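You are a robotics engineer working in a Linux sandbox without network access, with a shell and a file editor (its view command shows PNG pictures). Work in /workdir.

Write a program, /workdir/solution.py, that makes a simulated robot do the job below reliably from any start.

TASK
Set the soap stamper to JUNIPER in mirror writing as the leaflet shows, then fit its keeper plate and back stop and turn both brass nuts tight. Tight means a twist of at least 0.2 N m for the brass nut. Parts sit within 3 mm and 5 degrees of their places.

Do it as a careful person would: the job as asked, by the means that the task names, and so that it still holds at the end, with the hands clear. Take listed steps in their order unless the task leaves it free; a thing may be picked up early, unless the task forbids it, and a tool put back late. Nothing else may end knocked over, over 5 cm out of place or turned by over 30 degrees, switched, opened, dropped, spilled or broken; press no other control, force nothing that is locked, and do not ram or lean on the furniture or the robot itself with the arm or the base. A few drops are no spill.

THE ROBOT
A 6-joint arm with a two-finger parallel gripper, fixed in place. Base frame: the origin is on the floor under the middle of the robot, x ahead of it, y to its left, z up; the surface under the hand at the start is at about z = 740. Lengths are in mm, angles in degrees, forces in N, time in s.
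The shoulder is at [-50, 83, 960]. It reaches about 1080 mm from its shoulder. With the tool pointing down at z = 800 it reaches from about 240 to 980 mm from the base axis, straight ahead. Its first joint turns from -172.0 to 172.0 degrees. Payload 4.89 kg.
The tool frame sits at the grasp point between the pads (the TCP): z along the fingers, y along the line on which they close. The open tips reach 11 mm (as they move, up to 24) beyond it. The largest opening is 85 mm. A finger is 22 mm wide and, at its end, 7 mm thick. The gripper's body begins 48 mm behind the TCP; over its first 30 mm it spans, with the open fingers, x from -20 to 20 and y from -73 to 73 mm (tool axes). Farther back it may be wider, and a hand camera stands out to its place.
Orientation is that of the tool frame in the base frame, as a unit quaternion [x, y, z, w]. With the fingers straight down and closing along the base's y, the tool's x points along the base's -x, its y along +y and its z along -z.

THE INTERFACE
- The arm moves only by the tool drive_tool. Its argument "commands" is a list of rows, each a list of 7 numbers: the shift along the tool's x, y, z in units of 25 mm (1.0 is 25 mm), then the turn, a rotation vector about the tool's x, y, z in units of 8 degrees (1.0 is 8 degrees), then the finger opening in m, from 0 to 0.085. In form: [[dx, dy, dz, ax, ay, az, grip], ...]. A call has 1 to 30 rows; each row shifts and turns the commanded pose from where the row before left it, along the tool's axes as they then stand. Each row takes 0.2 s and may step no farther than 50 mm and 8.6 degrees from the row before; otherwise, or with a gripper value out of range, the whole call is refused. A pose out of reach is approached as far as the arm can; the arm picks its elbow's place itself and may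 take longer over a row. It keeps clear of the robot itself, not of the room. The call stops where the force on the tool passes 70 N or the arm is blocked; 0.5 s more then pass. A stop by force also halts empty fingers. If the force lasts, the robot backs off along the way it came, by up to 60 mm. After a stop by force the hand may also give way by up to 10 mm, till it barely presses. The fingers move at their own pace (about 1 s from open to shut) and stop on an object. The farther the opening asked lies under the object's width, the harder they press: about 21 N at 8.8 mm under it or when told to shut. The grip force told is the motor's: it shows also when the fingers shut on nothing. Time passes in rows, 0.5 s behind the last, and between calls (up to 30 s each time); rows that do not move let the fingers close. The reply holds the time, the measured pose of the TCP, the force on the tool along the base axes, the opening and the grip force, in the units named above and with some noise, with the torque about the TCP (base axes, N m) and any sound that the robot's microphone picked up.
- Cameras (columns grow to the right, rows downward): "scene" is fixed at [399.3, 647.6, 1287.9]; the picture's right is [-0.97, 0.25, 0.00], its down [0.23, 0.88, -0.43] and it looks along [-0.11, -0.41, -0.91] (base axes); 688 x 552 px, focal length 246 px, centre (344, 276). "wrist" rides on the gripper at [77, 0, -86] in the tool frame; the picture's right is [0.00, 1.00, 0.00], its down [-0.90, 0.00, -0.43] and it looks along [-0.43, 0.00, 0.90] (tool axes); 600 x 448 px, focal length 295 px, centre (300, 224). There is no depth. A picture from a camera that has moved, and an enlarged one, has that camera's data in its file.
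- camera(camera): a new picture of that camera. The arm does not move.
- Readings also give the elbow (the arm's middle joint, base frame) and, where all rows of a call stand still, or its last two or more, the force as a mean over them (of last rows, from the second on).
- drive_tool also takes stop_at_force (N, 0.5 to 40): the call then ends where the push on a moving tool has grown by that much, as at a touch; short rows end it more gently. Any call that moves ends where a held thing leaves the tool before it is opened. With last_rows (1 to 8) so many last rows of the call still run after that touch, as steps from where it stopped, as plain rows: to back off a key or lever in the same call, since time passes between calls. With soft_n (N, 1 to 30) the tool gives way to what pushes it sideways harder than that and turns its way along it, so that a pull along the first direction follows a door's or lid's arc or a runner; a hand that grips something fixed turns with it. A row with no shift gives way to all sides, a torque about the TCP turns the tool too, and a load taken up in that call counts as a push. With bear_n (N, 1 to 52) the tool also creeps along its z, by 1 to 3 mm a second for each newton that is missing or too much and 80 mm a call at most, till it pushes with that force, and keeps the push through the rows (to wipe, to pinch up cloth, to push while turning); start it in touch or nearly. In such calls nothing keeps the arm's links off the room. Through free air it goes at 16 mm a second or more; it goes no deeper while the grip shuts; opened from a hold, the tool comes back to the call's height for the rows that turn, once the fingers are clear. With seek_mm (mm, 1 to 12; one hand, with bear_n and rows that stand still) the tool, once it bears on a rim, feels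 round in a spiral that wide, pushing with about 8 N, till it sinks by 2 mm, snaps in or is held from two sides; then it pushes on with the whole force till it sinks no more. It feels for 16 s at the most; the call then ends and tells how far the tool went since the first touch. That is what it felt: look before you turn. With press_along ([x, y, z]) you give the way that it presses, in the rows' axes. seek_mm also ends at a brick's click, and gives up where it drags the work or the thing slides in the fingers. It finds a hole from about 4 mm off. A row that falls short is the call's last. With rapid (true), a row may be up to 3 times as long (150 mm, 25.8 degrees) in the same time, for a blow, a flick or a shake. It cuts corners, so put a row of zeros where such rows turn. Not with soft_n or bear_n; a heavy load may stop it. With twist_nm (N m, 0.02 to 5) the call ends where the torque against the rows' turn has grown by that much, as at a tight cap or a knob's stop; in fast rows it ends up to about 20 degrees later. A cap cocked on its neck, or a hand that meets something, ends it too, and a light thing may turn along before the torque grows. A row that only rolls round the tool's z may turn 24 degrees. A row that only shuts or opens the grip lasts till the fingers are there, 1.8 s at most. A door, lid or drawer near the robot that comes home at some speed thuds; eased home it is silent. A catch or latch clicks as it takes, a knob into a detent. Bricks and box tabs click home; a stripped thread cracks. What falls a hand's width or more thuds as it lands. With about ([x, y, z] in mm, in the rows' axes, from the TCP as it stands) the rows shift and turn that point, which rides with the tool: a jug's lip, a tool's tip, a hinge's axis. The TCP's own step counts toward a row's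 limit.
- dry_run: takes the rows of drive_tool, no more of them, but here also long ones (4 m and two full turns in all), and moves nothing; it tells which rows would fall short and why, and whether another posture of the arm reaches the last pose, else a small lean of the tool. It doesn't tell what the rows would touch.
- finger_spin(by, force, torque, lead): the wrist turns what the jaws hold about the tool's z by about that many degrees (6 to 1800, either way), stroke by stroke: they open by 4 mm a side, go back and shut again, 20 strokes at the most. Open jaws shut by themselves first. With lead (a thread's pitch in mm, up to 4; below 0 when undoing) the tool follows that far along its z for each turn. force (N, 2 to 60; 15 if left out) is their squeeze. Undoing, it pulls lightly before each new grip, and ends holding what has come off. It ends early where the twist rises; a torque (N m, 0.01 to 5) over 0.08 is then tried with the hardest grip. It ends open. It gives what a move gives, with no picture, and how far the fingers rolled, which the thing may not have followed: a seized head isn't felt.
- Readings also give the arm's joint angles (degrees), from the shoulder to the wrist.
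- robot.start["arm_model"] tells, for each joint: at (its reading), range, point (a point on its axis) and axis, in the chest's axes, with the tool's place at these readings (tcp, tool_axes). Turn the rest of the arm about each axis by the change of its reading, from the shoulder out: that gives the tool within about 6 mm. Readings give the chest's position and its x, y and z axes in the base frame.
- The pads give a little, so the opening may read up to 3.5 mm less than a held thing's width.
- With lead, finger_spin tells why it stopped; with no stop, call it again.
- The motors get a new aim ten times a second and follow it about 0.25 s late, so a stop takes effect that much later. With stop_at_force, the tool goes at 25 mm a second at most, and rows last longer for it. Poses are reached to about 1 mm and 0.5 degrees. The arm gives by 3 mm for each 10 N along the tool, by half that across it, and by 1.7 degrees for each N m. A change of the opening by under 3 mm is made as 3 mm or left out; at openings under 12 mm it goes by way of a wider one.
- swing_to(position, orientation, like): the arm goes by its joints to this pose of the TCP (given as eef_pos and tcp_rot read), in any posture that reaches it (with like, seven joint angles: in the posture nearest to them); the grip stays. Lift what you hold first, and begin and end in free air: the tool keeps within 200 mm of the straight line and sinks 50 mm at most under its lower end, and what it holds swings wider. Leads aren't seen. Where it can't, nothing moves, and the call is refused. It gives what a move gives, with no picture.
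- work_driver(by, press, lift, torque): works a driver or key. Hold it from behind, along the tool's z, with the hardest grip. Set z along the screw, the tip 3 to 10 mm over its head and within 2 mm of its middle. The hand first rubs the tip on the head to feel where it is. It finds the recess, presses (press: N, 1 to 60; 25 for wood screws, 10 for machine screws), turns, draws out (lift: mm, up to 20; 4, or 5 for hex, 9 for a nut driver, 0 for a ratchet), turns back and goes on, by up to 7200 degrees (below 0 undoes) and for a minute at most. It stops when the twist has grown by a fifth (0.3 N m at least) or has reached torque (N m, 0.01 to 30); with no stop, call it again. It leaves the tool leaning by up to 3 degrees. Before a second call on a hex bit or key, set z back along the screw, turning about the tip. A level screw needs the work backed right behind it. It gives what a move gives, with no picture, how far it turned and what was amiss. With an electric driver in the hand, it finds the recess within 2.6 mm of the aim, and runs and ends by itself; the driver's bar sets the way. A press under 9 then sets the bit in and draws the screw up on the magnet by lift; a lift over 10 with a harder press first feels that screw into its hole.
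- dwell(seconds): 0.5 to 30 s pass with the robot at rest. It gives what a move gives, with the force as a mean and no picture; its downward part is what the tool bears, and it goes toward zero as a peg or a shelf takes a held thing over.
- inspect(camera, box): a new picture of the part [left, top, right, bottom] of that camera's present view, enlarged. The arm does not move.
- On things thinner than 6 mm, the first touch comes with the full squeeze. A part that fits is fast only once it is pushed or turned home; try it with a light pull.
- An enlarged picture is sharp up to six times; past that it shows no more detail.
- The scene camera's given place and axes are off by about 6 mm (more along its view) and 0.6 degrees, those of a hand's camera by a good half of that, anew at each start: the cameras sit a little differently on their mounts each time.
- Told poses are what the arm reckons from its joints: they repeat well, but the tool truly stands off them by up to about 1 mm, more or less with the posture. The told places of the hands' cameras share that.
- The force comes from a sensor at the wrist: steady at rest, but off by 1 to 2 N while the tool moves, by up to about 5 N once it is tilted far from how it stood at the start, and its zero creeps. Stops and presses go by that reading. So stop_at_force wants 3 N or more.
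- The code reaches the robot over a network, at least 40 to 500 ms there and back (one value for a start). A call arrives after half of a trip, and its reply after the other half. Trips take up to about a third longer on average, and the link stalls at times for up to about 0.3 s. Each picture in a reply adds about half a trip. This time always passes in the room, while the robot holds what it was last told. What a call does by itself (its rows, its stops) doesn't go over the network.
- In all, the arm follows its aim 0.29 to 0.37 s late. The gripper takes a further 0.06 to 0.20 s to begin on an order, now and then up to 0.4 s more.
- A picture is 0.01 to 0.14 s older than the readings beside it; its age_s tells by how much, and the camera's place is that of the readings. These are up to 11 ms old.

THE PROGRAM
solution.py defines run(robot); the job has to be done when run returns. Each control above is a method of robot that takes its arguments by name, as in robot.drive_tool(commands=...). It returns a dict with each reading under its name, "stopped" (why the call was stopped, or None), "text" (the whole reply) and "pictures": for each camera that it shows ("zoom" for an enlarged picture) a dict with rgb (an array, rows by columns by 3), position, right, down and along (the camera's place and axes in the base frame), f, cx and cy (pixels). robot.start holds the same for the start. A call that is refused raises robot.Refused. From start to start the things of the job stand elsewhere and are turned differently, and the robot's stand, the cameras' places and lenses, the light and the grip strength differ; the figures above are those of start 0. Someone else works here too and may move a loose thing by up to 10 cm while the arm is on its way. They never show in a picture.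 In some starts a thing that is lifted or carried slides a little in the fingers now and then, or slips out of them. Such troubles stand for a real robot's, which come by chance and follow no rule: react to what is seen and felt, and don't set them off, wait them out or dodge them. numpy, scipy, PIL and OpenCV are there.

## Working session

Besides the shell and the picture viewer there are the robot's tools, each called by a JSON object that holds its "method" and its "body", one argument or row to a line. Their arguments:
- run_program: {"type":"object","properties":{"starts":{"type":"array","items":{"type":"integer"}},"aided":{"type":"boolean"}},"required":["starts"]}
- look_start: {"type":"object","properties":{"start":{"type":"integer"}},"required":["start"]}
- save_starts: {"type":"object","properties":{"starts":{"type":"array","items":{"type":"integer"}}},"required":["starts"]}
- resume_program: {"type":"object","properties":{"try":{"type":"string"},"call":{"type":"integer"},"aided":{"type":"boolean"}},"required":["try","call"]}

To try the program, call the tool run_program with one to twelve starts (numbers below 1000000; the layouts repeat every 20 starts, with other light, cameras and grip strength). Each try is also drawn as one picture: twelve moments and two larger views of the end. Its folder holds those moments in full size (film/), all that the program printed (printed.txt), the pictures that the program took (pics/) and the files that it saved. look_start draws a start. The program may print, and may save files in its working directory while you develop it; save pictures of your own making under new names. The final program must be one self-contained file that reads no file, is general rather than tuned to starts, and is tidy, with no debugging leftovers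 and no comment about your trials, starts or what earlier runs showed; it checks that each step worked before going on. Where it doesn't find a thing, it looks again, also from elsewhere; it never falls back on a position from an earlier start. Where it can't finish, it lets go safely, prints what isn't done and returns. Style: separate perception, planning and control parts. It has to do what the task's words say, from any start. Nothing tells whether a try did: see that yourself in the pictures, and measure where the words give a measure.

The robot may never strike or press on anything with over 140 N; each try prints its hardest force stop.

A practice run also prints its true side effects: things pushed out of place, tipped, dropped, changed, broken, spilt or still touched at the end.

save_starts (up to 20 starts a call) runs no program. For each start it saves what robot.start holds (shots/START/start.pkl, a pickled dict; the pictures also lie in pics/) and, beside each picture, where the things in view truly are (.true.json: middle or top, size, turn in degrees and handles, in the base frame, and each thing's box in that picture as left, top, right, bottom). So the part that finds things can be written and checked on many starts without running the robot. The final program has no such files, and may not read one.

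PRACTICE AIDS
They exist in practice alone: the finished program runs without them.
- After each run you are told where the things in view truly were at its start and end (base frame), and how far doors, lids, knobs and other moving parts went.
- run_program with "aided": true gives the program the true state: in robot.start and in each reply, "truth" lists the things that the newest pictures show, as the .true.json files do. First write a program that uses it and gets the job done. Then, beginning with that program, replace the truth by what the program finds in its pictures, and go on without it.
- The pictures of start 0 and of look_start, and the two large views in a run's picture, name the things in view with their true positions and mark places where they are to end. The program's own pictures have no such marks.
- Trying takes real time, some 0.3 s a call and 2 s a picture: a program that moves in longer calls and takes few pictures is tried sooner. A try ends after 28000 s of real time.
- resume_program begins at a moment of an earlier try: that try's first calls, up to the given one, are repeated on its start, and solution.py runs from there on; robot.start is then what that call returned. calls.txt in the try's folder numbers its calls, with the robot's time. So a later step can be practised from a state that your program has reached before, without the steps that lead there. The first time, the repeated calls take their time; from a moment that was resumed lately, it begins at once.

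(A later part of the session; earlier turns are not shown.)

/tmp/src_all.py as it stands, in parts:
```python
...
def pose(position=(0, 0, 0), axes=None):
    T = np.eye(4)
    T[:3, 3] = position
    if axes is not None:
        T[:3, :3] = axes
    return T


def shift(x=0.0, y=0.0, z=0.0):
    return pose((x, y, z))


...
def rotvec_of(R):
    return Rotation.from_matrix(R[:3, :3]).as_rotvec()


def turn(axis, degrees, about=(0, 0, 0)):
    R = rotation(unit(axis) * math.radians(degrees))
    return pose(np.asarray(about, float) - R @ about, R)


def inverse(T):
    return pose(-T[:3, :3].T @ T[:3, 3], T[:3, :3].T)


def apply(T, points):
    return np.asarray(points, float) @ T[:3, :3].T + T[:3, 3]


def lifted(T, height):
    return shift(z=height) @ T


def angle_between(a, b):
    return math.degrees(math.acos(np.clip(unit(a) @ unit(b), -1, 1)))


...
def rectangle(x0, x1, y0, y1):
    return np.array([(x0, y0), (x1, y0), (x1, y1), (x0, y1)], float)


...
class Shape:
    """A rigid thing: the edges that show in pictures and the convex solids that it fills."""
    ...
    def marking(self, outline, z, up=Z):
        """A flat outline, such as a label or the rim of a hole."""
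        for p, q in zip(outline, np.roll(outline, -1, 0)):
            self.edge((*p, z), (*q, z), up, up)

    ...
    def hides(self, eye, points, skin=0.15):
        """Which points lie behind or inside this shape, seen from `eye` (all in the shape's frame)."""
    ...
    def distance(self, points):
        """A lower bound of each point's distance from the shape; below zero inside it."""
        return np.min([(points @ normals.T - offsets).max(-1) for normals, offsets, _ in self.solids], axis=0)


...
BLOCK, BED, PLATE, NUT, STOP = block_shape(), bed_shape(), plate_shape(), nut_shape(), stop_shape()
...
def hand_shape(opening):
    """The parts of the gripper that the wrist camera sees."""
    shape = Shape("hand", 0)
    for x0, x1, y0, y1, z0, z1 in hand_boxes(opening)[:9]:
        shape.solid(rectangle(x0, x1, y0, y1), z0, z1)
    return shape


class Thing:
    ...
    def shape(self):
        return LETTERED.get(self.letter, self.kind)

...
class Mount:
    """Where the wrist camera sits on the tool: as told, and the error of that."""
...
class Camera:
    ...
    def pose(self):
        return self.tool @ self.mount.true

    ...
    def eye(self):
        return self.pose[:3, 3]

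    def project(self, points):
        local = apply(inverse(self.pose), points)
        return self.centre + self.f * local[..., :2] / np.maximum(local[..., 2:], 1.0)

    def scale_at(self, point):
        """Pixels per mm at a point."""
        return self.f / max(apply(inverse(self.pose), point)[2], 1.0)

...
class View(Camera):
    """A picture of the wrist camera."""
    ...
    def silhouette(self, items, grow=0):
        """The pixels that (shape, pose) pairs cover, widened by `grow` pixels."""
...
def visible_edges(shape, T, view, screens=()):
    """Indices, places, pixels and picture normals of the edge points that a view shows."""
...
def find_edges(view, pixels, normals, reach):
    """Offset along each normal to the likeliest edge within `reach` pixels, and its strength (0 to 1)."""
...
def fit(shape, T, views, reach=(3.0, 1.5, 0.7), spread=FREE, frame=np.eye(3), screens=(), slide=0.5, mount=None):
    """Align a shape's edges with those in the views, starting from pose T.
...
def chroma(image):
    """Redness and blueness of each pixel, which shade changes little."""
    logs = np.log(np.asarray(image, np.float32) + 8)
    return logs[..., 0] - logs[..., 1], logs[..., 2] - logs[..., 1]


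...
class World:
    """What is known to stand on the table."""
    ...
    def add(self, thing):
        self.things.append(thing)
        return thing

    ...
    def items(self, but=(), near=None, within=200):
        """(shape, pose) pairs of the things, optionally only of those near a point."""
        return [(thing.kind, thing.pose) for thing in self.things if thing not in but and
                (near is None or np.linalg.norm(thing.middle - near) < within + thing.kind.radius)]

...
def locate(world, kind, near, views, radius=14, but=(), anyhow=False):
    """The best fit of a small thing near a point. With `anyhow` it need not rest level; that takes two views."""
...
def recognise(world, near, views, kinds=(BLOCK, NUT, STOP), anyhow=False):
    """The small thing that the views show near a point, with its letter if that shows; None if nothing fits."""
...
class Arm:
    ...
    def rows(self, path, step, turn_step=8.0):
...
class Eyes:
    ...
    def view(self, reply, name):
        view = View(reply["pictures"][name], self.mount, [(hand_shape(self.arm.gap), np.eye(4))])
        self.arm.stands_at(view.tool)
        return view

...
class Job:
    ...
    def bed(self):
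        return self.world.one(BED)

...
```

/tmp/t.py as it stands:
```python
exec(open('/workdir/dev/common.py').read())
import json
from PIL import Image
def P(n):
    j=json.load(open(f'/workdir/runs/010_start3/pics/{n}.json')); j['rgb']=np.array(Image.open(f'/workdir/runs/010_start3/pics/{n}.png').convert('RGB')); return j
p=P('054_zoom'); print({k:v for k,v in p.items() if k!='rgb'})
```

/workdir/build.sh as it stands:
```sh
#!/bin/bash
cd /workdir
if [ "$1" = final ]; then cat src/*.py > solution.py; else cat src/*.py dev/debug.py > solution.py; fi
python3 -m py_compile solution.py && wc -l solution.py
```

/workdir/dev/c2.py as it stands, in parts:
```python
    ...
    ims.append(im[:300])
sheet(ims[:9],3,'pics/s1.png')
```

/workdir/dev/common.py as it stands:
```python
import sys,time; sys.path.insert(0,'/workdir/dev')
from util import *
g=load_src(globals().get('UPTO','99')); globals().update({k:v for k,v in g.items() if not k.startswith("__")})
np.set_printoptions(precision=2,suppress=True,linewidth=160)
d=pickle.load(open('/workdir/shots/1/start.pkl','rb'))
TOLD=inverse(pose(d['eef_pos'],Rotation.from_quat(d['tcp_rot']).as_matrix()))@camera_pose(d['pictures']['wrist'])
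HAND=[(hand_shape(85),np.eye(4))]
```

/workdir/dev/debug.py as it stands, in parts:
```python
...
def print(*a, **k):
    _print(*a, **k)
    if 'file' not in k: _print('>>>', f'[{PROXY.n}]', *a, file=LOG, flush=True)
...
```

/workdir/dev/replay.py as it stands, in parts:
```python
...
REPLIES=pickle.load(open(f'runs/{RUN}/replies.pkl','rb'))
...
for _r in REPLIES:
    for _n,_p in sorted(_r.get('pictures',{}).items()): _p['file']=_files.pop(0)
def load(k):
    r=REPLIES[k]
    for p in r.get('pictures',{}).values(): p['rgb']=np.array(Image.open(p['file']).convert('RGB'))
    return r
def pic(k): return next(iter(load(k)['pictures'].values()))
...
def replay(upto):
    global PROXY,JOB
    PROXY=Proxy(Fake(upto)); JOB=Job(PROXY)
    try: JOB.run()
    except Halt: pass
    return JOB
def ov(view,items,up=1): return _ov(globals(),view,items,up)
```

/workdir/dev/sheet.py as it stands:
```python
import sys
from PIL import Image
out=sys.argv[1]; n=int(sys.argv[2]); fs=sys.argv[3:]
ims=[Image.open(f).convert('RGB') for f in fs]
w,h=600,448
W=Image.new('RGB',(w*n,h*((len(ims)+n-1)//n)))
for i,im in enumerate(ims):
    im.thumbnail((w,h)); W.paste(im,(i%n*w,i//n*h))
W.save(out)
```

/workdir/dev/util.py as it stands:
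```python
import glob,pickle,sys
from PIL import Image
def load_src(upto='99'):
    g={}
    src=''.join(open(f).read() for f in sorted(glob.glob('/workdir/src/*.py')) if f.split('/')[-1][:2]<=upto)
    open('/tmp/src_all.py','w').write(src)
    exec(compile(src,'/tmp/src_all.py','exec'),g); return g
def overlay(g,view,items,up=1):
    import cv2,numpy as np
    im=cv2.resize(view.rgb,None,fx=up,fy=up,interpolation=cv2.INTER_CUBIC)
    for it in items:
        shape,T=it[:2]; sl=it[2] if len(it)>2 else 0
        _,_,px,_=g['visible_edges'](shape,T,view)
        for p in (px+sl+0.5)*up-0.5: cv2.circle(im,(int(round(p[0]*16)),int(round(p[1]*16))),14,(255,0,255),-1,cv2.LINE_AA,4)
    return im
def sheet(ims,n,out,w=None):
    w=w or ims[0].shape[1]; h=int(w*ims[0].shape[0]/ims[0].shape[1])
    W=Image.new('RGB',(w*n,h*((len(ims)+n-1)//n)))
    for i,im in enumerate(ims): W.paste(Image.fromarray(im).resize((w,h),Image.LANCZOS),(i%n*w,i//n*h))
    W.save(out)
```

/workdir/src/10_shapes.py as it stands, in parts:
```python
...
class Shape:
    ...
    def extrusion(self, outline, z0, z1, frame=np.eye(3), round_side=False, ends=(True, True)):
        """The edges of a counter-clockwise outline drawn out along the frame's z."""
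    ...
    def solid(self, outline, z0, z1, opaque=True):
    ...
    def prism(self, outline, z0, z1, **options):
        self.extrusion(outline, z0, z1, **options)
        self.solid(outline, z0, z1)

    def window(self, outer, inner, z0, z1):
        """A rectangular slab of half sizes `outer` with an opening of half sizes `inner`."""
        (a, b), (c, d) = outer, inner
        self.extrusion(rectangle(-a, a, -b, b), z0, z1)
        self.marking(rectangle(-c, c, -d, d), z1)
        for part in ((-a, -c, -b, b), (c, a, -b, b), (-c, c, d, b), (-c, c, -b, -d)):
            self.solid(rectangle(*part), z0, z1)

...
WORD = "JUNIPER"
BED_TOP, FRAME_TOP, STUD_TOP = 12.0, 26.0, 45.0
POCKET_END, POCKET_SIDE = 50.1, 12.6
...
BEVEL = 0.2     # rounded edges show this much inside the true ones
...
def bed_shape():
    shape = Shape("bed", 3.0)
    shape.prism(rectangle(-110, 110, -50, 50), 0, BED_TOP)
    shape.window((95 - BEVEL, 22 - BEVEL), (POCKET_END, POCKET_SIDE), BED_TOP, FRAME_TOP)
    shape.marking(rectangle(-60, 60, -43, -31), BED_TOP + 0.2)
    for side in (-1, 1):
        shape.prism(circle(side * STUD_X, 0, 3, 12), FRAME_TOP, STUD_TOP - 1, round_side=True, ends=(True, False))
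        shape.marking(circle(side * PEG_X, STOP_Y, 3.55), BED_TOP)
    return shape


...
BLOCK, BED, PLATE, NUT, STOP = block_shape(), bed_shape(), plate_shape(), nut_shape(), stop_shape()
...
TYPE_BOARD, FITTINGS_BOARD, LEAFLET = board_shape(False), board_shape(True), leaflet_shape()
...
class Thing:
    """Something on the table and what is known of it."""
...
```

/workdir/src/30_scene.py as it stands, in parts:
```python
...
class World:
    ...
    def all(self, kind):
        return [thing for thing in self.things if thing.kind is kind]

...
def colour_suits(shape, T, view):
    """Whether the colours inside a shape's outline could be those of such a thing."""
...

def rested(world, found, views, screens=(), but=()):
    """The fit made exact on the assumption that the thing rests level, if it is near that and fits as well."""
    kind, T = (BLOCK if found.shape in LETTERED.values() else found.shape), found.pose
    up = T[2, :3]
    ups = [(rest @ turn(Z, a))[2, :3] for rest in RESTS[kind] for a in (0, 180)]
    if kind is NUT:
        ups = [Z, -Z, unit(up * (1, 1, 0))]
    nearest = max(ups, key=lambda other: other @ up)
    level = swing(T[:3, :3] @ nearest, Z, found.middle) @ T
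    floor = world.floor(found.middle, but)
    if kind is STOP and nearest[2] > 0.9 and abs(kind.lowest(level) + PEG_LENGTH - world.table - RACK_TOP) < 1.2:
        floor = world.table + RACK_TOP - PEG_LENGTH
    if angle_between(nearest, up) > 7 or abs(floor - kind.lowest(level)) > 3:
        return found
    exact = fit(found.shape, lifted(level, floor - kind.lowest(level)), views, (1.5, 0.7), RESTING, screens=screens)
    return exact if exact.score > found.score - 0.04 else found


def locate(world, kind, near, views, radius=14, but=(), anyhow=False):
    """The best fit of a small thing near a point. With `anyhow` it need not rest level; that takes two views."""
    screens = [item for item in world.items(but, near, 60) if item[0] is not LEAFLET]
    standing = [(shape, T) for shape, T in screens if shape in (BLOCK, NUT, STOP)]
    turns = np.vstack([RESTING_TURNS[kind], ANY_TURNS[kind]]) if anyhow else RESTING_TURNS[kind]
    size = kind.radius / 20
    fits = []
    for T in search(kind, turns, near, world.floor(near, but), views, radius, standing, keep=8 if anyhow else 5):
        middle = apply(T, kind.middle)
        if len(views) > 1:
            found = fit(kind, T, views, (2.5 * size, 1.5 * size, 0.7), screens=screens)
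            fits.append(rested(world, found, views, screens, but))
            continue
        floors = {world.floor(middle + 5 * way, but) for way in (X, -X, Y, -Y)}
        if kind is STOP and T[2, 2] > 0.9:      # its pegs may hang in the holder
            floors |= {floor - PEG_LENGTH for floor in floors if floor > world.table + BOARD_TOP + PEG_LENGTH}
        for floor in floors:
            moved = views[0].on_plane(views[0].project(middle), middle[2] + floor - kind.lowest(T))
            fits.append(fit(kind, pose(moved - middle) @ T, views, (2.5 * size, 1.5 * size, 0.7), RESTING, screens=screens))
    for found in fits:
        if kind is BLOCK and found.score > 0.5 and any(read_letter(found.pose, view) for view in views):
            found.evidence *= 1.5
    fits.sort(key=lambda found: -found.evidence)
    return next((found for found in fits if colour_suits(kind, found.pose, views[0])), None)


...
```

```bash
cd /workdir && cat >> /tmp/t.py <<'E'
m=Mount(TOLD); m.error=pose((.86,4.01,-.87)); v=View(p,m,HAND); w=World(740.)
near=np.array([632,529,754.])
for k in (BLOCK,NUT,STOP):
    f=locate(w,k,near,[v],0.75*k.radius); print(k.name, f and (f.score,f.evidence,f.middle))
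t=recognise(w,near,[v]); print(t and t.name)
E
python3 /tmp/t.py
```

```text
{'position': [478.5, 309.1, 1075.9], 'right': [-0.0008, 1.0, 0.0012], 'down': [0.9036, 0.0002, 0.4285], 'along': [0.4285, 0.0013, -0.9036], 'f': 1462.9, 'cx': -595.0, 'cy': 238.9, 'age_s': 0.056}
block (np.float64(0.8116861612993046), np.float64(110.11214946988413), array([633.14, 528.42, 753.47]))
nut None
back stop (np.float64(0.39637425730310033), np.float64(5.704033648281346), array([660.54, 514.68, 764.89]))
block J
```

```bash
cd /workdir && python3 - <<'E'
p='/workdir/src/30_scene.py'; s=open(p).read()
s=s.replace('''def rested(''','''def has_room(shape, T, others):
    """Whether a shape at a pose stays out of other (shape, pose) pairs; thin pegs may lie in their holes."""
    points = apply(T, shape.points[~shape.outline_only])
    return all(np.mean(other.distance(apply(inverse(place), points)) < -2) < 0.04 for other, place in others)


def rested(''')
s=s.replace("if colour_suits(kind, found.pose, views[0])), None)","if has_room(kind, found.pose, screens) and colour_suits(kind, found.pose, views[0])), None)")
open(p,'w').write(s)
E
./build.sh
```

```text
1894 solution.py
```

{"method": "run_program", "body": {
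  "starts": [3],
  "aided": true
}}

```text
start 3: the program ran to its end; ended at 196 s after 117 calls; force stops 0; side effects: none; picture: runs/011_start3/film.png
truly, at the start (base frame, mm): stamp bed middle [614.0, 139.0, 762.0], turned 18.0 degrees; letter j block middle [632.0, 529.0, 754.0], turned 104.0 degrees; letter u block middle [589.0, 475.0, 763.0], turned -162.0 degrees; letter n block middle [664.0, 347.0, 763.0], turned 26.0 degrees; letter i block middle [671.0, 423.0, 763.0], turned 161.0 degrees; letter p block middle [585.0, 388.0, 763.0], turned -82.0 degrees; letter e block middle [676.0, 472.0, 763.0], turned 153.0 degrees; letter r block middle [566.0, 332.0, 754.0], turned -76.0 degrees; keeper plate middle [590.0, -131.0, 764.0], turned -95.0 degrees; back stop middle [670.0, -138.0, 776.0], turned -95.0 degrees; brass nut middle [635.0, -231.0, 758.0], turned -85.0 degrees; brass nut middle [650.0, -292.0, 749.0], turned -18.0 degrees; fittings board middle [630.0, -134.0, 750.0], turned -95.0 degrees; face cloth middle [611.0, -457.0, 760.0], its own corners [[631.0, -383.0, 745.0], [555.0, -446.0, 743.0], [589.0, -600.0, 743.0], [708.0, -396.0, 745.0]], 35% lying open
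truly, at the end (base frame, mm): stamp bed middle [614.0, 139.0, 762.0], turned 18.0 degrees; letter j block middle [655.0, 152.0, 768.0], turned 18.0 degrees; letter u block middle [641.0, 147.0, 768.0], turned 18.0 degrees; letter n block middle [604.0, 243.0, 752.0], turned -4.0 degrees; letter i block middle [671.0, 423.0, 763.0], turned 161.0 degrees; letter p block middle [585.0, 388.0, 763.0], turned -82.0 degrees; letter e block middle [676.0, 472.0, 763.0], turned 153.0 degrees; letter r block middle [566.0, 332.0, 754.0], turned -76.0 degrees; keeper plate middle [590.0, -131.0, 764.0], turned -95.0 degrees; back stop middle [670.0, -138.0, 776.0], turned -95.0 degrees; brass nut middle [635.0, -231.0, 758.0], turned -85.0 degrees; brass nut middle [650.0, -292.0, 749.0], turned -18.0 degrees; letter a block middle [615.0, 298.0, 763.0], turned -90.0 degrees; type board middle [650.0, 390.0, 744.0], turned -90.0 degrees; letter t block middle [685.0, 390.0, 763.0], turned -90.0 degrees; soap stamper leaflet middle [876.0, 98.0, 873.0], turned -90.0 degrees
Trying again: a move was stopped: stopped in row 13: the held thing left the tool; the commanded pose is now the measured one
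    self.recover()
    ~~~~~~~~~~~~^^
  File "solution.py", line 1808, in recover
    raise SystemError("holding")
SystemError: holding
```

```bash
cd /workdir && sed -e 's/the commanded pose is now the measured one//' runs/011_start3/log.txt | cut -c1-210 | head -70
```

```text
[23] mount [ 1.1   3.87 -0.47] [-0.02 -0.14  0.04] bed [614.31 137.71 740.65] ~stamp bed d=[ 0.31 -1.28  0.65] tilt 0 dyaw -0.3
[23] look_over [ 619. -215.  750.] ()
[30] look_over [619. -55. 750.] ()
[36] look_over [640. 309. 744.] ()
[49] look_over [640. 469. 744.] ()
[58]    leaflet [915.2  94.3 839.1] tilt 63 s0.00 ~soap stam d=[ 39.23  -3.67 -33.87] tilt 0 dyaw -0.3 
[58]    bed [614.3 137.7 762.7] tilt 0 s0.00 ~stamp bed d=[ 0.31 -1.28  0.65] tilt 0 dyaw -0.3 
[58]    keeper plate [ 588.6 -132.   763.6] tilt 0 s0.00 ~keeper pl d=[-1.41 -0.96 -0.41] tilt 0 dyaw 179.7 
[58]    type board [650.4 389.1 744.1] tilt 0 s0.00 ~type boar d=[ 0.37 -0.85  0.11] tilt 0 dyaw -0.4 
[58]    fittings board [ 628.6 -135.4  750.1] tilt 0 s0.00 ~fittings  d=[-1.43 -1.45  0.11] tilt 0 dyaw -0.3 
[58]    nut [ 648.4 -293.5  749.5] tilt 0 s0.86 ~brass nut d=[-1.58 -1.5   0.49] tilt 0 dyaw 21.4 sure
[58]    nut [ 634.1 -233.1  758. ] tilt 0 s0.90 ~brass nut d=[-0.94 -2.07 -0.  ] tilt 0 dyaw 90.7 sure
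[58]    back stop [ 669.1 -140.2  775.5] tilt 0 s0.80 ~back stop d=[-0.93 -2.18 -0.55] tilt 0 dyaw 179.7 
[58]    back stop [ 583.6 -125.8  755.2] tilt 90 s0.74 ~keeper pl d=[-6.36  5.19 -8.79] tilt 0 dyaw -0.3 
[58]    back stop [ 623.6 -175.5  755.3] tilt 90 s0.53 ~fittings  d=[ -6.38 -41.46   5.3 ] tilt 0 dyaw 179.7 
[58]    back stop [559.   86.9 759.3] tilt 90 s0.53 ~stamp bed d=[-55.   -52.09  -2.7 ] tilt 0 dyaw -0.4 
[58]    block L [616.3 434.9 762. ] tilt 0 s0.86 ~letter l  d=[ 1.26 -1.13 -1.03] tilt 0 dyaw -0.4 sure
[58]    block A [615.2 297.  762. ] tilt 0 s0.89 ~letter a  d=[ 0.18 -0.95 -1.01] tilt 0 dyaw -0.5 sure
[58]    block T [686.  388.3 762. ] tilt 0 s0.88 ~letter t  d=[ 1.   -1.66 -0.96] tilt 0 dyaw 0.0 sure
[58]    block J [633.8 527.3 753.5] tilt 0 s0.82 ~letter j  d=[ 1.76 -1.7  -0.52] tilt 0 dyaw -0.1 sure
[58]    block I [672.1 421.5 762. ] tilt 0 s0.87 ~letter i  d=[ 1.09 -1.51 -1.  ] tilt 0 dyaw -0.8 sure
[58]    block U [590.6 474.1 762. ] tilt 0 s0.87 ~letter u  d=[ 1.58 -0.92 -1.04] tilt 0 dyaw -0.0 sure
[58]    block N [664.4 345.7 762. ] tilt 0 s0.86 ~letter n  d=[ 0.45 -1.28 -0.96] tilt 0 dyaw -1.3 sure
[58]    block P [585.9 386.5 762. ] tilt 0 s0.86 ~letter p  d=[ 0.92 -1.49 -0.98] tilt 0 dyaw 0.3 sure
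[58]    block R [566.3 331.5 753.5] tilt 0 s0.85 ~letter r  d=[ 0.26 -0.48 -0.49] tilt 0 dyaw 1.0 sure
[58]    back stop [542.9 148.3 759.3] tilt 90 s0.69 ~stamp bed d=[-71.07   9.25  -2.72] tilt 0 dyaw 179.7 
[58]    block E [677.6 470.6 762. ] tilt 0 s0.83 ~letter e  d=[ 1.56 -1.42 -0.99] tilt 0 dyaw -1.0 sure
[58] dismissed 9
[58] TAKE block J [633.8 527.3 753.5] tilt 0 s0.82 ~letter j  d=[ 1.76 -1.7  -0.52] tilt 0 dyaw -0.1 lean 0 w18.0 o34.0 cpu 30
[60]   track block J [632.2 527.9 753.6] tilt 0 s0.95 ~letter j  d=[ 0.16 -1.13 -0.44] tilt 0 dyaw -0.7 
[63]     drive_tool {'stop_at_force': 7} stop=None F=[0.2, 0.3, 0.2] Tz=0.01 p=[633.3, 523.7, 779.7] gap=34.4
[65]   took; gap 18.0
[70]   load [0.55 0.42 0.04] [-0.  -0.2  0.1] s0.83
[70]   bed True [613.59 138.14 740.89] 17.65 s0.87
[72]     drive_tool {'stop_at_force': 5} stop=None F=[0.3, 0.2, 0.4] Tz=0.0 p=[649.3, 149.3, 809.4] gap=18.0
[72]     at [41.25  0.3  28.87] r[ 0.1 -0.4  0. ]
[76]     at [40.72  0.15 28.43] r[-0.2  0.2  0. ]
[77]     drive_tool {'stop_at_force': 6} stop=stopped in row 10: the force on the tool changed by as much as was asked; the commanded pose now lies on the row's line, as far along as the tool got F=[0.1, -0.1, 
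[77]     at [40.72  0.12 13.16] r[ 0.1 -0.2  0. ]
[78]     drive_tool {'stop_at_force': 3} stop=stopped in row 4: the force on the tool changed by as much as was asked; the commanded pose now lies on the row's line, as far along as the tool got F=[-0.8, 0.1, 0
[78]     at [42.17 -0.03 13.45] r[ 0.1 -0.1  0. ]
[81]   bed True [613.82 138.33 740.81] 17.66 s0.90
[82]   track block J [654.2 150.7 767.8] tilt 0 s0.89 ~letter j  d=[ 0.15 -1.27 -0.16] tilt 0 dyaw -0.8 [42.22 -0.39 13.53] r[ 0.1 -0.1 -0.4]
[82] TAKE block U [590.6 474.1 762. ] tilt 0 s0.87 ~letter u  d=[ 1.58 -0.92 -1.04] tilt 0 dyaw -0.0 lean 0 w18.0 o34.0 cpu 30
[85]   track block U [589.4 474.1 762.1] tilt 0 s0.92 ~letter u  d=[ 0.44 -0.93 -0.94] tilt 0 dyaw -0.5 
[88]     drive_tool {'stop_at_force': 7} stop=None F=[0.1, 0.4, 0.2] Tz=0.02 p=[594.6, 475.6, 788.6] gap=33.5
[90]   took; gap 18.0
[96]   load [ 1.42  0.35 -0.02] [-0.   0.4  0.1] s0.78
[96]   bed True [613.82 138.19 740.83] 17.67 s0.88
[98]     drive_tool {'stop_at_force': 5} stop=None F=[-0.3, 0.5, 0.3] Tz=0.01 p=[635.7, 144.5, 810.3] gap=18.0
[98]     at [27.02 -0.4  29.21] r[-0.2 -0.2 -0.1]
[102]     at [26.7   0.23 28.11] r[-0.2 -0.2 -0.1]
[103]     drive_tool {'stop_at_force': 6} stop=stopped in row 10: the force on the tool changed by as much as was asked; the commanded pose now lies on the row's line, as far along as the tool got F=[0.2, 0.2, 
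[103]     at [27.1  -0.13 12.71] r[-0.1 -0.2 -0.1]
[104]     drive_tool {'stop_at_force': 3} stop=stopped in row 4: the force on the tool changed by as much as was asked; the commanded pose now lies on the row's line, as far along as the tool got F=[-0.7, 0.1, 
[104]     at [28.49 -0.18 13.1 ] r[-0.   0.  -0.1]
[107]   bed True [613.76 138.15 740.93] 17.68 s0.88
[108]   track block U [641.1 146.5 767.6] tilt 0 s0.90 ~letter u  d=[ 0.09 -0.53 -0.36] tilt 0 dyaw -0.7 [28.57 -0.38 13.19] r[-0.   0.  -0.3]
[108] TAKE block N [664.4 345.7 762. ] tilt 0 s0.86 ~letter n  d=[ 0.45 -1.28 -0.96] tilt 0 dyaw -1.3 lean 0 w18.0 o34.0 cpu 30
[110]   track block N [664.2 346.5 762.1] tilt 0 s0.92 ~letter n  d=[ 0.18 -0.5  -0.86] tilt 0 dyaw -1.0 
[113]     drive_tool {'stop_at_force': 7} stop=None F=[0.1, 0.1, 0.5] Tz=0.01 p=[659.2, 343.5, 788.8] gap=33.5
[115]   took; gap 18.0
[117]     drive_tool {} stop=stopped in row 13: the held thing left the tool;  F=[0.4, 0.6, 0.1] Tz=0.02 p=[626.4, 167.8, 834.6] gap=5.6
>>> [117] Trying again: a move was stopped: stopped in row 13: the held thing left the tool; 
>>> [117]     self.recover()
    ~~~~~~~~~~~~^^
  File "solution.py", line 1808, in recover
    raise SystemError("holding")
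SystemError: holding
```

```bash
cd /workdir && cat > dev/m5.py <<'E'
RUN='011_start3'; exec(open('/workdir/dev/replay.py').read())
from scipy.optimize import least_squares
job=replay(23); mount=job.eyes.mount; bed=job.bed
ks=[k for k in range(1,24) if 'zoom' in REPLIES[k].get('pictures',{})]
views=[View(pic(k),mount,[(hand_shape(85),np.eye(4))]) for k in ks]
# per-group offsets
def group(name,build,params,steps):
    p=np.array(params,float)
    for it in range(4):
        def pix(p):
            s=Shape('g',1.5); build(s,*p); return s
        s=pix(p); rows=[];err=[]
        for v in views:
            idx,pts,px,n=visible_edges(s,bed.pose,v,[(BED,lifted(bed.pose,-0.3))] if 0 else [])
            keep=~BED.hides(apply(inverse(bed.pose),v.eye),s.points[idx],skin=1.2)
            idx,px,n=idx[keep],px[keep],n[keep]
            if len(idx)<5: continue
            off,st=find_edges(v,px,n,2.5 if it<2 else 2)
            J=np.array([((v.project(apply(bed.pose,pix(p+0.01*e).points[idx]))-px)*n).sum(1)/0.01 for e in np.eye(len(p))]).T
            w=st/(1+off**2); rows.append(J*w[:,None]); err.append(off*w)
        p+=np.linalg.lstsq(np.vstack(rows),np.concatenate(err),rcond=None)[0]
    print(name,p.round(2))
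mk=lambda s,a,b,z,x,y: s.marking(rectangle(x-a,x+a,y-b,y+b),z)
print(bed.pose[:3,3])
group('base top',mk,(110.02,50.02,12,0,0),0); group('frame top',mk,(95.02,22.02,26,0,0),0); group('pocket rim',mk,(50.1,12.6,26,0,0),0)
group('strip',mk,(60.02,6.02,12.2,0,-37),0)
group('base bottom',lambda s,z:s.marking(rectangle(-110,110,-50,50),z),(0,),0)
group('frame bottom',lambda s,z:s.marking(rectangle(-95,95,-22,22),z),(12,),0)
for z in (12,14): group('pocket floor',lambda s,z:s.marking(rectangle(-50.1,50.1,-12.6,12.6),z),(z,),0)
sheet([cv2.resize(ov(v,[]),None,fx=1,fy=1) for v in views[:4]],2,'pics/s1.png')
E
python3 dev/m5.py
```

```text
[614.31 137.71 740.65]
base top [109.91  50.02  12.14  -0.06  -0.  ]
frame top [94.65 21.95 26.03 -0.07  0.13]
pocket rim [49.99 12.47 25.63 -0.11 -0.22]
strip [ 60.2    6.24  12.57  -0.07 -37.07]
base bottom [1.35]
frame bottom [13.87]
pocket floor [12.62]
pocket floor [13.]
```

View /workdir/pics/s1.png

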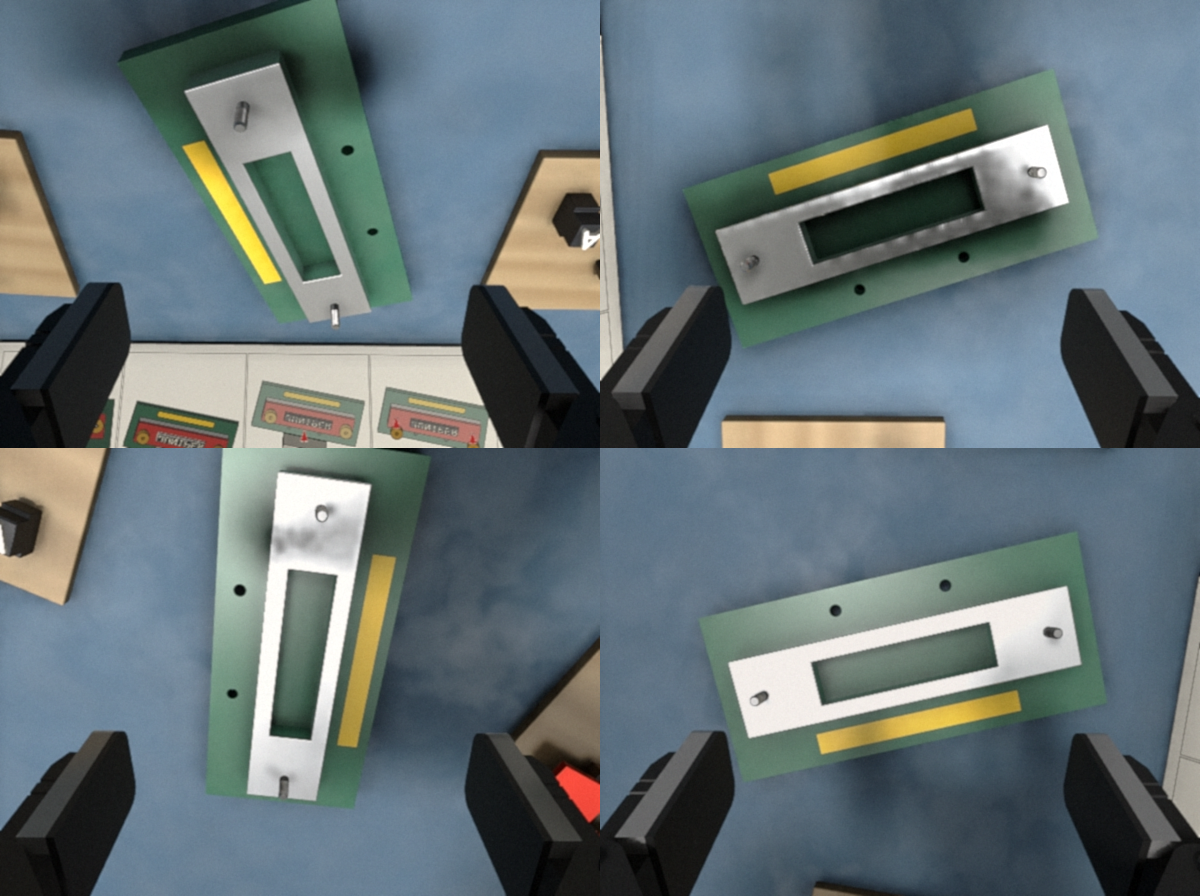

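```bash
cd /workdir && python3 - <<'E'
import pickle
R=pickle.load(open('runs/011_start3/replies.pkl','rb'))
seen=set()
for r in R[::-1]:
    for t in r.get('truth',[]):
        if t['name'] not in seen: seen.add(t['name']); print({k:v for k,v in t.items() if k!='box'})
print(R[77]['text']); print(R[78]['text'][:900])
E
```

```text
{'name': 'stamp bed', 'centre': [614.0, 139.0, 762.0], 'size': [220.0, 100.0, 45.0], 'yaw': 18.0, 'tilt': 0, 'foot_top_z': [740.0, 785.0]}
{'name': 'letter j block', 'centre': [655.0, 152.0, 768.0], 'size': [14.0, 24.0, 27.0], 'yaw': 18.0, 'tilt': 0, 'foot_top_z': [754.0, 781.0]}
{'name': 'letter u block', 'centre': [641.0, 147.0, 768.0], 'size': [14.0, 24.0, 27.0], 'yaw': 18.0, 'tilt': 0, 'foot_top_z': [754.0, 781.0]}
{'name': 'letter n block', 'centre': [604.0, 243.0, 752.0], 'size': [14.0, 24.0, 27.0], 'yaw': -4.0, 'tilt': 106, 'foot_top_z': [736.0, 767.0]}
{'name': 'letter i block', 'centre': [671.0, 423.0, 763.0], 'size': [14.0, 24.0, 27.0], 'yaw': 161.0, 'tilt': 0, 'foot_top_z': [749.0, 776.0]}
{'name': 'letter p block', 'centre': [585.0, 388.0, 763.0], 'size': [14.0, 24.0, 27.0], 'yaw': -82.0, 'tilt': 0, 'foot_top_z': [749.0, 776.0]}
{'name': 'letter e block', 'centre': [676.0, 472.0, 763.0], 'size': [14.0, 24.0, 27.0], 'yaw': 153.0, 'tilt': 0, 'foot_top_z': [749.0, 776.0]}
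{'name': 'letter r block', 'centre': [566.0, 332.0, 754.0], 'size': [14.0, 24.0, 27.0], 'yaw': -76.0, 'tilt': 0, 'foot_top_z': [740.0, 767.0]}
{'name': 'keeper plate', 'centre': [590.0, -131.0, 764.0], 'size': [190.0, 44.0, 6.0], 'yaw': -95.0, 'tilt': 0, 'foot_top_z': [761.0, 767.0]}
{'name': 'back stop', 'centre': [670.0, -138.0, 776.0], 'size': [90.0, 14.0, 50.0], 'yaw': -95.0, 'tilt': 0, 'foot_top_z': [751.0, 801.0]}
{'name': 'brass nut', 'centre': [635.0, -231.0, 758.0], 'size': [26.0, 26.0, 19.0], 'yaw': -85.0, 'tilt': 0, 'foot_top_z': [749.0, 768.0]}
{'name': 'letter a block', 'centre': [615.0, 298.0, 763.0], 'size': [14.0, 24.0, 27.0], 'yaw': -90.0, 'tilt': 0, 'foot_top_z': [749.0, 776.0]}
{'name': 'type board', 'centre': [650.0, 390.0, 744.0], 'size': [240.0, 140.0, 9.0], 'yaw': -90.0, 'tilt': 0, 'foot_top_z': [740.0, 749.0]}
{'name': 'letter t block', 'centre': [685.0, 390.0, 763.0], 'size': [14.0, 24.0, 27.0], 'yaw': -90.0, 'tilt': 0, 'foot_top_z': [749.0, 776.0]}
{'name': 'soap stamper leaflet', 'centre': [876.0, 98.0, 873.0], 'size': [420.0, 193.0, 265.0], 'yaw': -90.0, 'tilt': 0, 'foot_top_z': [740.0, 1005.0]}
{'name': 'letter l block', 'centre': [615.0, 436.0, 763.0], 'size': [14.0, 24.0, 27.0], 'yaw': -90.0, 'tilt': 0, 'foot_top_z': [749.0, 776.0]}
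{'name': 'fittings board', 'centre': [630.0, -134.0, 750.0], 'size': [240.0, 140.0, 21.0], 'yaw': -95.0, 'tilt': 0, 'foot_top_z': [740.0, 761.0]}
{'name': 'face cloth', 'centre': [611.0, -457.0, 760.0], 'corners': [[589.0, -600.0, 743.0], [674.0, -562.0, 758.0], [708.0, -396.0, 745.0], [564.0, -370.0, 743.0]], 'top_z': 798.0, 'own_corners': [[631.0, -383.0, 745.0], [555.0, -446.0, 743.0], [589.0, -600.0, 743.0], [708.0, -396.0, 745.0]], 'lies_open': 0.35}
t: 126.2
eef_pos: [649.0, 149.0, 793.7]
tcp_rot: [-0.154, 0.988, 0.001, 0.0]
force: [0.1, -0.1, 0.9]
wrist_torque: [0.03, -0.03, -0.02]
finger_gap: 18.0
gripper_force: 43.1
joint angles: [1.4, 31.8, 0.0, 104.9, 136.6, 89.9, -16.3]
elbow: [283.9, 12.1, 1321.0]
joints allow a turn about the tool's z of: [190.0, -150.0]
chest position: [0.1, 0.1, 960.1]
chest axes: [[1.0, 0.0, 0.0], [0.0, 1.0, 0.0], [0.0, 0.0, 1.0]]
stopped in row 10: the force on the tool changed by as much as was asked; the commanded pose now lies on the row's line, as far along as the tool got
t: 128.1
eef_pos: [650.5, 149.3, 794.0]
tcp_rot: [-0.154, 0.988, 0.001, -0.001]
force: [-0.8, 0.1, 0.1]
wrist_torque: [-0.01, -0.01, 0.02]
finger_gap: 18.0
gripper_force: 43.2
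joint angles: [1.4, 32.0, 0.0, 104.6, 136.4, 89.9, -16.2]
elbow: [285.2, 13.0, 1321.1]
joints allow a turn about the tool's z of: [190.0, -150.0]
chest position: [0.1, 0.1, 960.1]
chest axes: [[1.0, 0.0, 0.0], [0.0, 1.0, 0.0], [0.0, 0.0, 1.0]]
stopped in row 4: the force on the tool changed by as much as was asked; the commanded pose now lies on the row's line, as far along as the tool got
```

```bash
cd /workdir && cat > dev/m6.py <<'E'
RUN='011_start3'; exec(open('/workdir/dev/replay.py').read())
job=replay(23); bed=job.bed
ks=[k for k in range(1,24) if 'zoom' in REPLIES[k].get('pictures',{})]
ws=[k for k in range(1,24) if 'wrist' in REPLIES[k].get('pictures',{})]
for name,kk in (('5',ks),('5+wide',ks+ws[1:2]+ws[4:5]+[31,37]),('5+hover',ks+[69])):
  for zs in (0.01,5):
    mount=Mount(job.eyes.mount.told); mount.error=job.eyes.mount.error.copy()
    views=[View(pic(k),mount,[(hand_shape(85 if k<60 else 18),np.eye(4))]) for k in kk if 'pictures' in REPLIES[k]]
    T=bed.pose.copy(); T[2,3]=740
    f=fit(BED,T,views,(2,1.2,.7,.7),(30,30,zs,.1,.1,30),slide=0.3,mount=mount)
    print(name,zs,f.pose[:3,3],f'{f.score:.3f}',mount.error[:3,3],np.degrees(rotvec_of(mount.error)),np.round([s/v.scale_at(bed.middle) for s,v in zip(f.slides,views)],2).tolist())
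E
python3 dev/m6.py; python3 - <<'E'
import pickle,sys
sys.path.insert(0,'/workdir/dev')
from PIL import Image
import glob
fs=sorted(glob.glob('/workdir/runs/011_start3/pics/*.png'))
print([f[-12:-4] for f in fs[-16:]])
E
```

```text
5 0.01 [614.39 137.69 740.  ] 0.861 [1.18 3.6  0.14] [-0.03 -0.16  0.06] [[0.12, 0.24], [0.1, -0.29], [-0.07, 0.07], [-0.08, -0.2], [-0.08, 0.16]]
5 5 [614.24 137.71 741.3 ] 0.870 [ 1.02  4.14 -1.06] [-0.   -0.13 -0.  ] [[0.11, -0.02], [0.01, -0.1], [-0.06, -0.03], [0.0, 0.04], [-0.05, 0.12]]
['067_zoom', '068_zoom', '069_zoom', '070_zoom', '071_zoom', '074_zoom', '86_wrist', '087_zoom', '00_wrist', '101_zoom', '105_zoom', '17_wrist', '118_zoom', '31_wrist', '132_zoom', '134_zoom']Traceback (most recent call last):
  File "/workdir/dev/m6.py", line 8, in <module>
    views=[View(pic(k),mount,[(hand_shape(85 if k<60 else 18),np.eye(4))]) for k in kk if 'pictures' in REPLIES[k]]
                ~~~^^^
  File "<string>", line 17, in pic
StopIteration
```

```bash
cd /workdir && python3 dev/sheet.py pics/s1.png 3 runs/011_start3/pics/{086_wrist,087_zoom,101_zoom,117_wrist,118_zoom,132_zoom}.png
```

```text
(no output)
```

View /workdir/pics/s1.png

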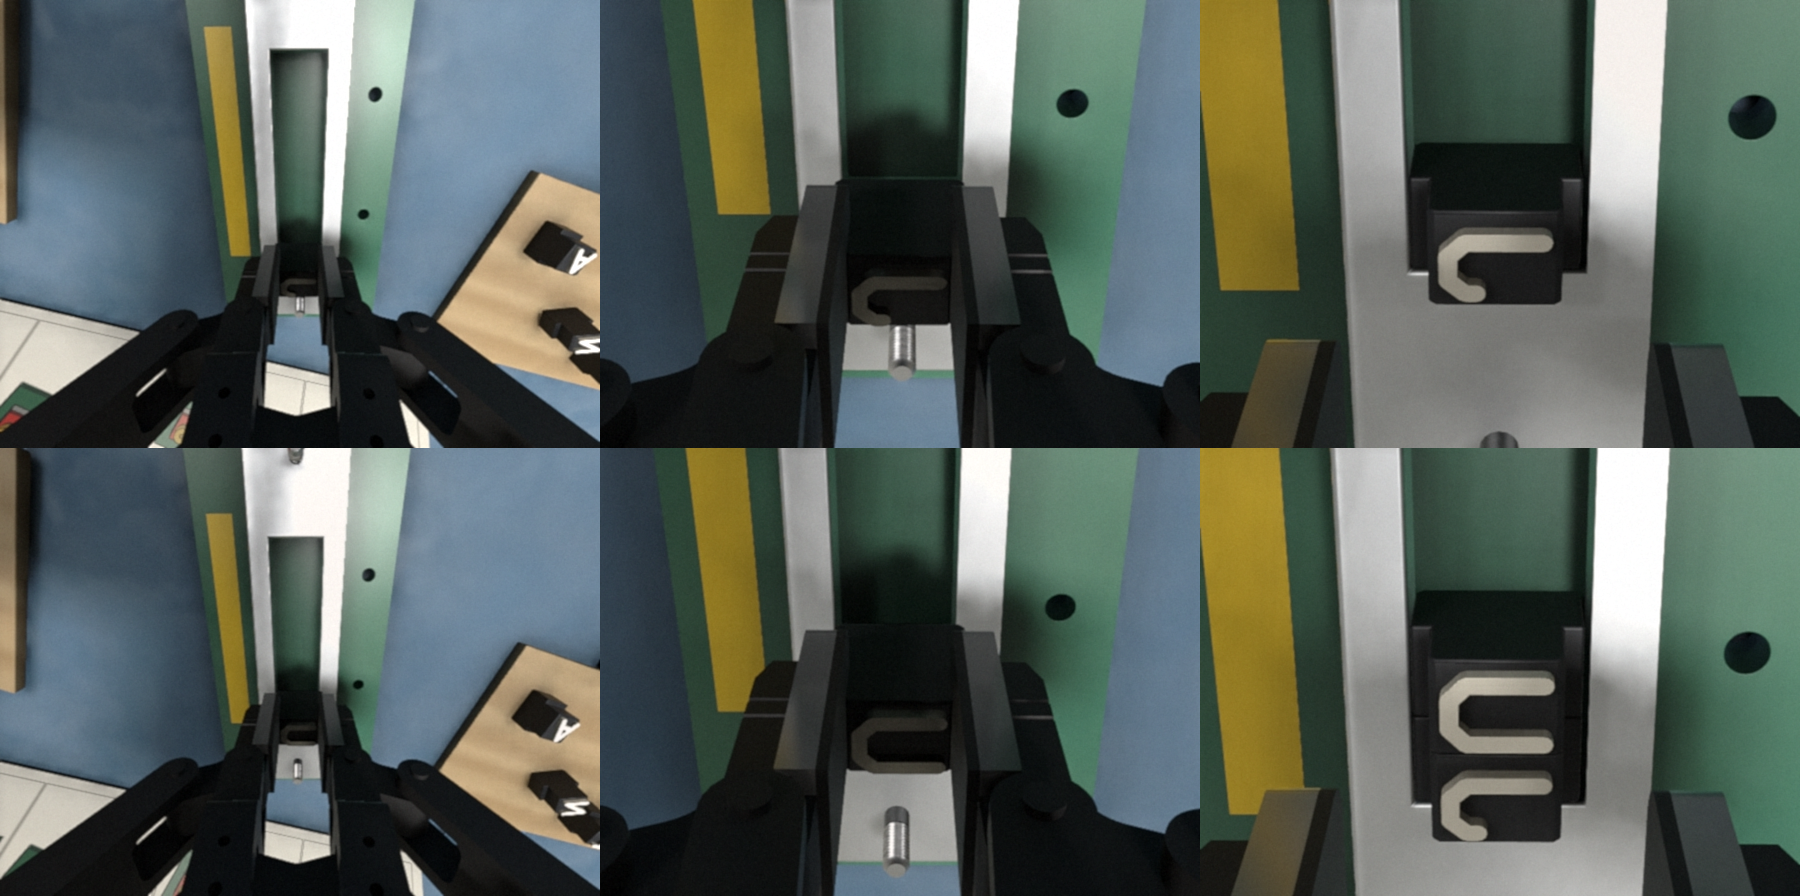

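```bash
cd /workdir
python3 - <<'E'
p='/workdir/src/10_shapes.py'; s=open(p).read()
s=s.replace("BED_TOP, FRAME_TOP, STUD_TOP = 12.0, 26.0, 45.0","BED_TOP, FRAME_TOP, STUD_TOP = 14.0, 28.0, 45.0")
s=s.replace("    shape.prism(rectangle(-110, 110, -50, 50), 0, BED_TOP)\n    shape.window((95 - BEVEL, 22 - BEVEL), (POCKET_END, POCKET_SIDE), BED_TOP, FRAME_TOP)",
"    shape.extrusion(rectangle(-110, 110, -50, 50), 2, BED_TOP)      # it stands on rubber feet\n    shape.solid(rectangle(-110, 110, -50, 50), 0, BED_TOP)\n    shape.window((95 - BEVEL, 22 - BEVEL), (POCKET_END, POCKET_SIDE), BED_TOP, FRAME_TOP - BEVEL)")
open(p,'w').write(s)
E
cat > dev/c4.py <<'E'
exec(open('dev/common.py').read())
def stats(shape,T,view):
    inside = view.silhouette([(shape, T)], -2) & ~view.silhouette(view.screens, 2)
    around = view.silhouette([(shape, T)], 8 * view.scale_at(T[:3, 3])) & ~inside
    red, blue = chroma(view.smooth[inside]); light=view.smooth[inside].mean(1)
    c=np.c_[red,blue]; m=np.median(c,0)
    return f"{shape.name[:4]} med {m} spread {np.percentile(np.linalg.norm(c-m,axis=1),[70,90])} light {np.percentile(light,[10,50,90]).round()} bg {np.median(view.smooth[around].mean(1)):.0f}"
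for r in sorted(glob.glob('runs/00[56]_*')):
    D=pickle.load(open(r+'/data.pkl','rb')); tr={t['name']:t for t in D['truth']}; tc={(t['name'],tuple(t['centre'])):t for t in D['truth']}
    mount=Mount(TOLD); w=World(740.)
    views=[View(e['pic'],mount,HAND) for e in D['log'] if str(e['tag']).startswith('full') or e['tag']=='bed']
    for n,k,z in(('stamp bed',BED,740),('type board',TYPE_BOARD,740),('fittings board',FITTINGS_BOARD,740),('keeper plate',PLATE,761)):
        w.add(Thing(k,shift(*tr[n]['centre'][:2],z)@turn(Z,tr[n]['yaw'])))
    fit(BED,w.things[0].pose,views,(12,8,5,3,1.5,1),(.3,.3,.1,.1,.1,.3),mount=mount,slide=0.5)
    for e in D['log']:
        if e['tag'][0] in 'AB' and e['tag'][1]=='back stop':
            v=View(e['pic'],mount,HAND); t=tc[e['tag'][1:]]
            f=locate(w,STOP,np.array(t['centre']),[v],30)
            print(r[-2:],e['tag'][0],f and (f'{f.score:.2f}',(f.middle-t['centre']).round(1),round(angle_between(f.pose[:3,2],Z)),t['tilt'],stats(STOP,f.pose,v)))
E
python3 dev/c4.py
```

```text
10 A ('0.68', array([-9.6,  1. , -7.2]), 90, 62, 'back med [-0.   -0.08] spread [0.04 0.81] light [144. 238. 241.] bg 133')
10 B ('0.52', array([ 0.7,  2.4, -7.2]), 90, 62, 'back med [ 0.02 -0.1 ] spread [0.53 1.24] light [ 77. 208. 247.] bg 69')
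12 A ('0.85', array([-0.6,  0.1, -0.3]), 90, 90, 'back med [ 0.04 -0.06] spread [0.01 0.01] light [173. 215. 218.] bg 100')
12 B ('0.75', array([-0.5, -0.1, -0.2]), 90, 90, 'back med [ 0.02 -0.01] spread [0.02 0.12] light [107. 247. 248.] bg 126')
20 A ('0.83', array([-0. , -0.4, -0.2]), 0, 0, 'back med [ 0. -0.] spread [0.06 0.07] light [156. 250. 255.] bg 133')
20 B ('0.71', array([ 0.1, -0.2, -0.1]), 0, 0, 'back med [ 0.03 -0.03] spread [0.04 0.04] light [172. 193. 255.] bg 162')
22 A ('0.72', array([-5.9,  0.6,  9.9]), 0, 0, 'back med [ 0.12 -0.15] spread [0.13 0.13] light [150. 176. 219.] bg 150')
22 B ('0.74', array([ 0. , -0.4, -0. ]), 0, 0, 'back med [ 0.12 -0.14] spread [0.01 0.13] light [149. 169. 222.] bg 145')
24 A ('0.82', array([-0. , -0.1, -0.2]), 0, 0, 'back med [ 0. -0.] spread [0.07 0.08] light [147. 253. 255.] bg 131')
24 B ('0.72', array([-0.2, -0.1, -0.2]), 0, 0, 'back med [ 0.03 -0.05] spread [0.04 0.05] light [142. 159. 255.] bg 141')
26 A ('0.88', array([ 1.6,  0.2, -0.1]), 0, 0, 'back med [ 0. -0.] spread [0.   0.02] light [248. 254. 255.] bg 121')
26 B ('0.59', array([ 6.1, -2.6, -0. ]), 180, 0, 'back med [-0.   -0.01] spread [0.02 0.02] light [135. 158. 255.] bg 114')
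28 A ('0.82', array([ 0.1,  0.3, -0.2]), 0, 0, 'back med [ 0.01 -0.03] spread [0.15 0.17] light [146. 249. 254.] bg 161')
28 B ('0.65', array([-0.4,  0. , -0.2]), 0, 0, 'back med [ 0.1  -0.12] spread [0.08 0.14] light [125. 150. 233.] bg 148')
29 A ('0.86', array([-0.3,  0.3, -0.1]), 0, 0, 'back med [ 0.04 -0.03] spread [0.02 0.16] light [130. 224. 225.] bg 121')
29 B ('0.78', array([-0.6,  0.5, -0.2]), 0, 0, 'back med [ 0.05 -0.11] spread [0.09 0.09] light [100. 125. 220.] bg 112')
34 A ('0.94', array([ 0. ,  0.3, -0.2]), 0, 0, 'back med [ 0. -0.] spread [0.11 0.12] light [154. 254. 255.] bg 149')
34 B ('0.73', array([ 1.8,  1.1, -2.1]), 0, 0, 'back med [ 0.03 -0.08] spread [0.09 0.09] light [146. 168. 255.] bg 149')
36 A ('0.87', array([-0. ,  0.7, -0.2]), 0, 0, 'back med [-0.02 -0.02] spread [0.02 0.04] light [102. 193. 215.] bg 95')
36 B ('0.84', array([ 0.3,  0.6, -0.2]), 0, 0, 'back med [-0.02 -0.01] spread [0.03 0.04] light [107. 134. 235.] bg 106')
```

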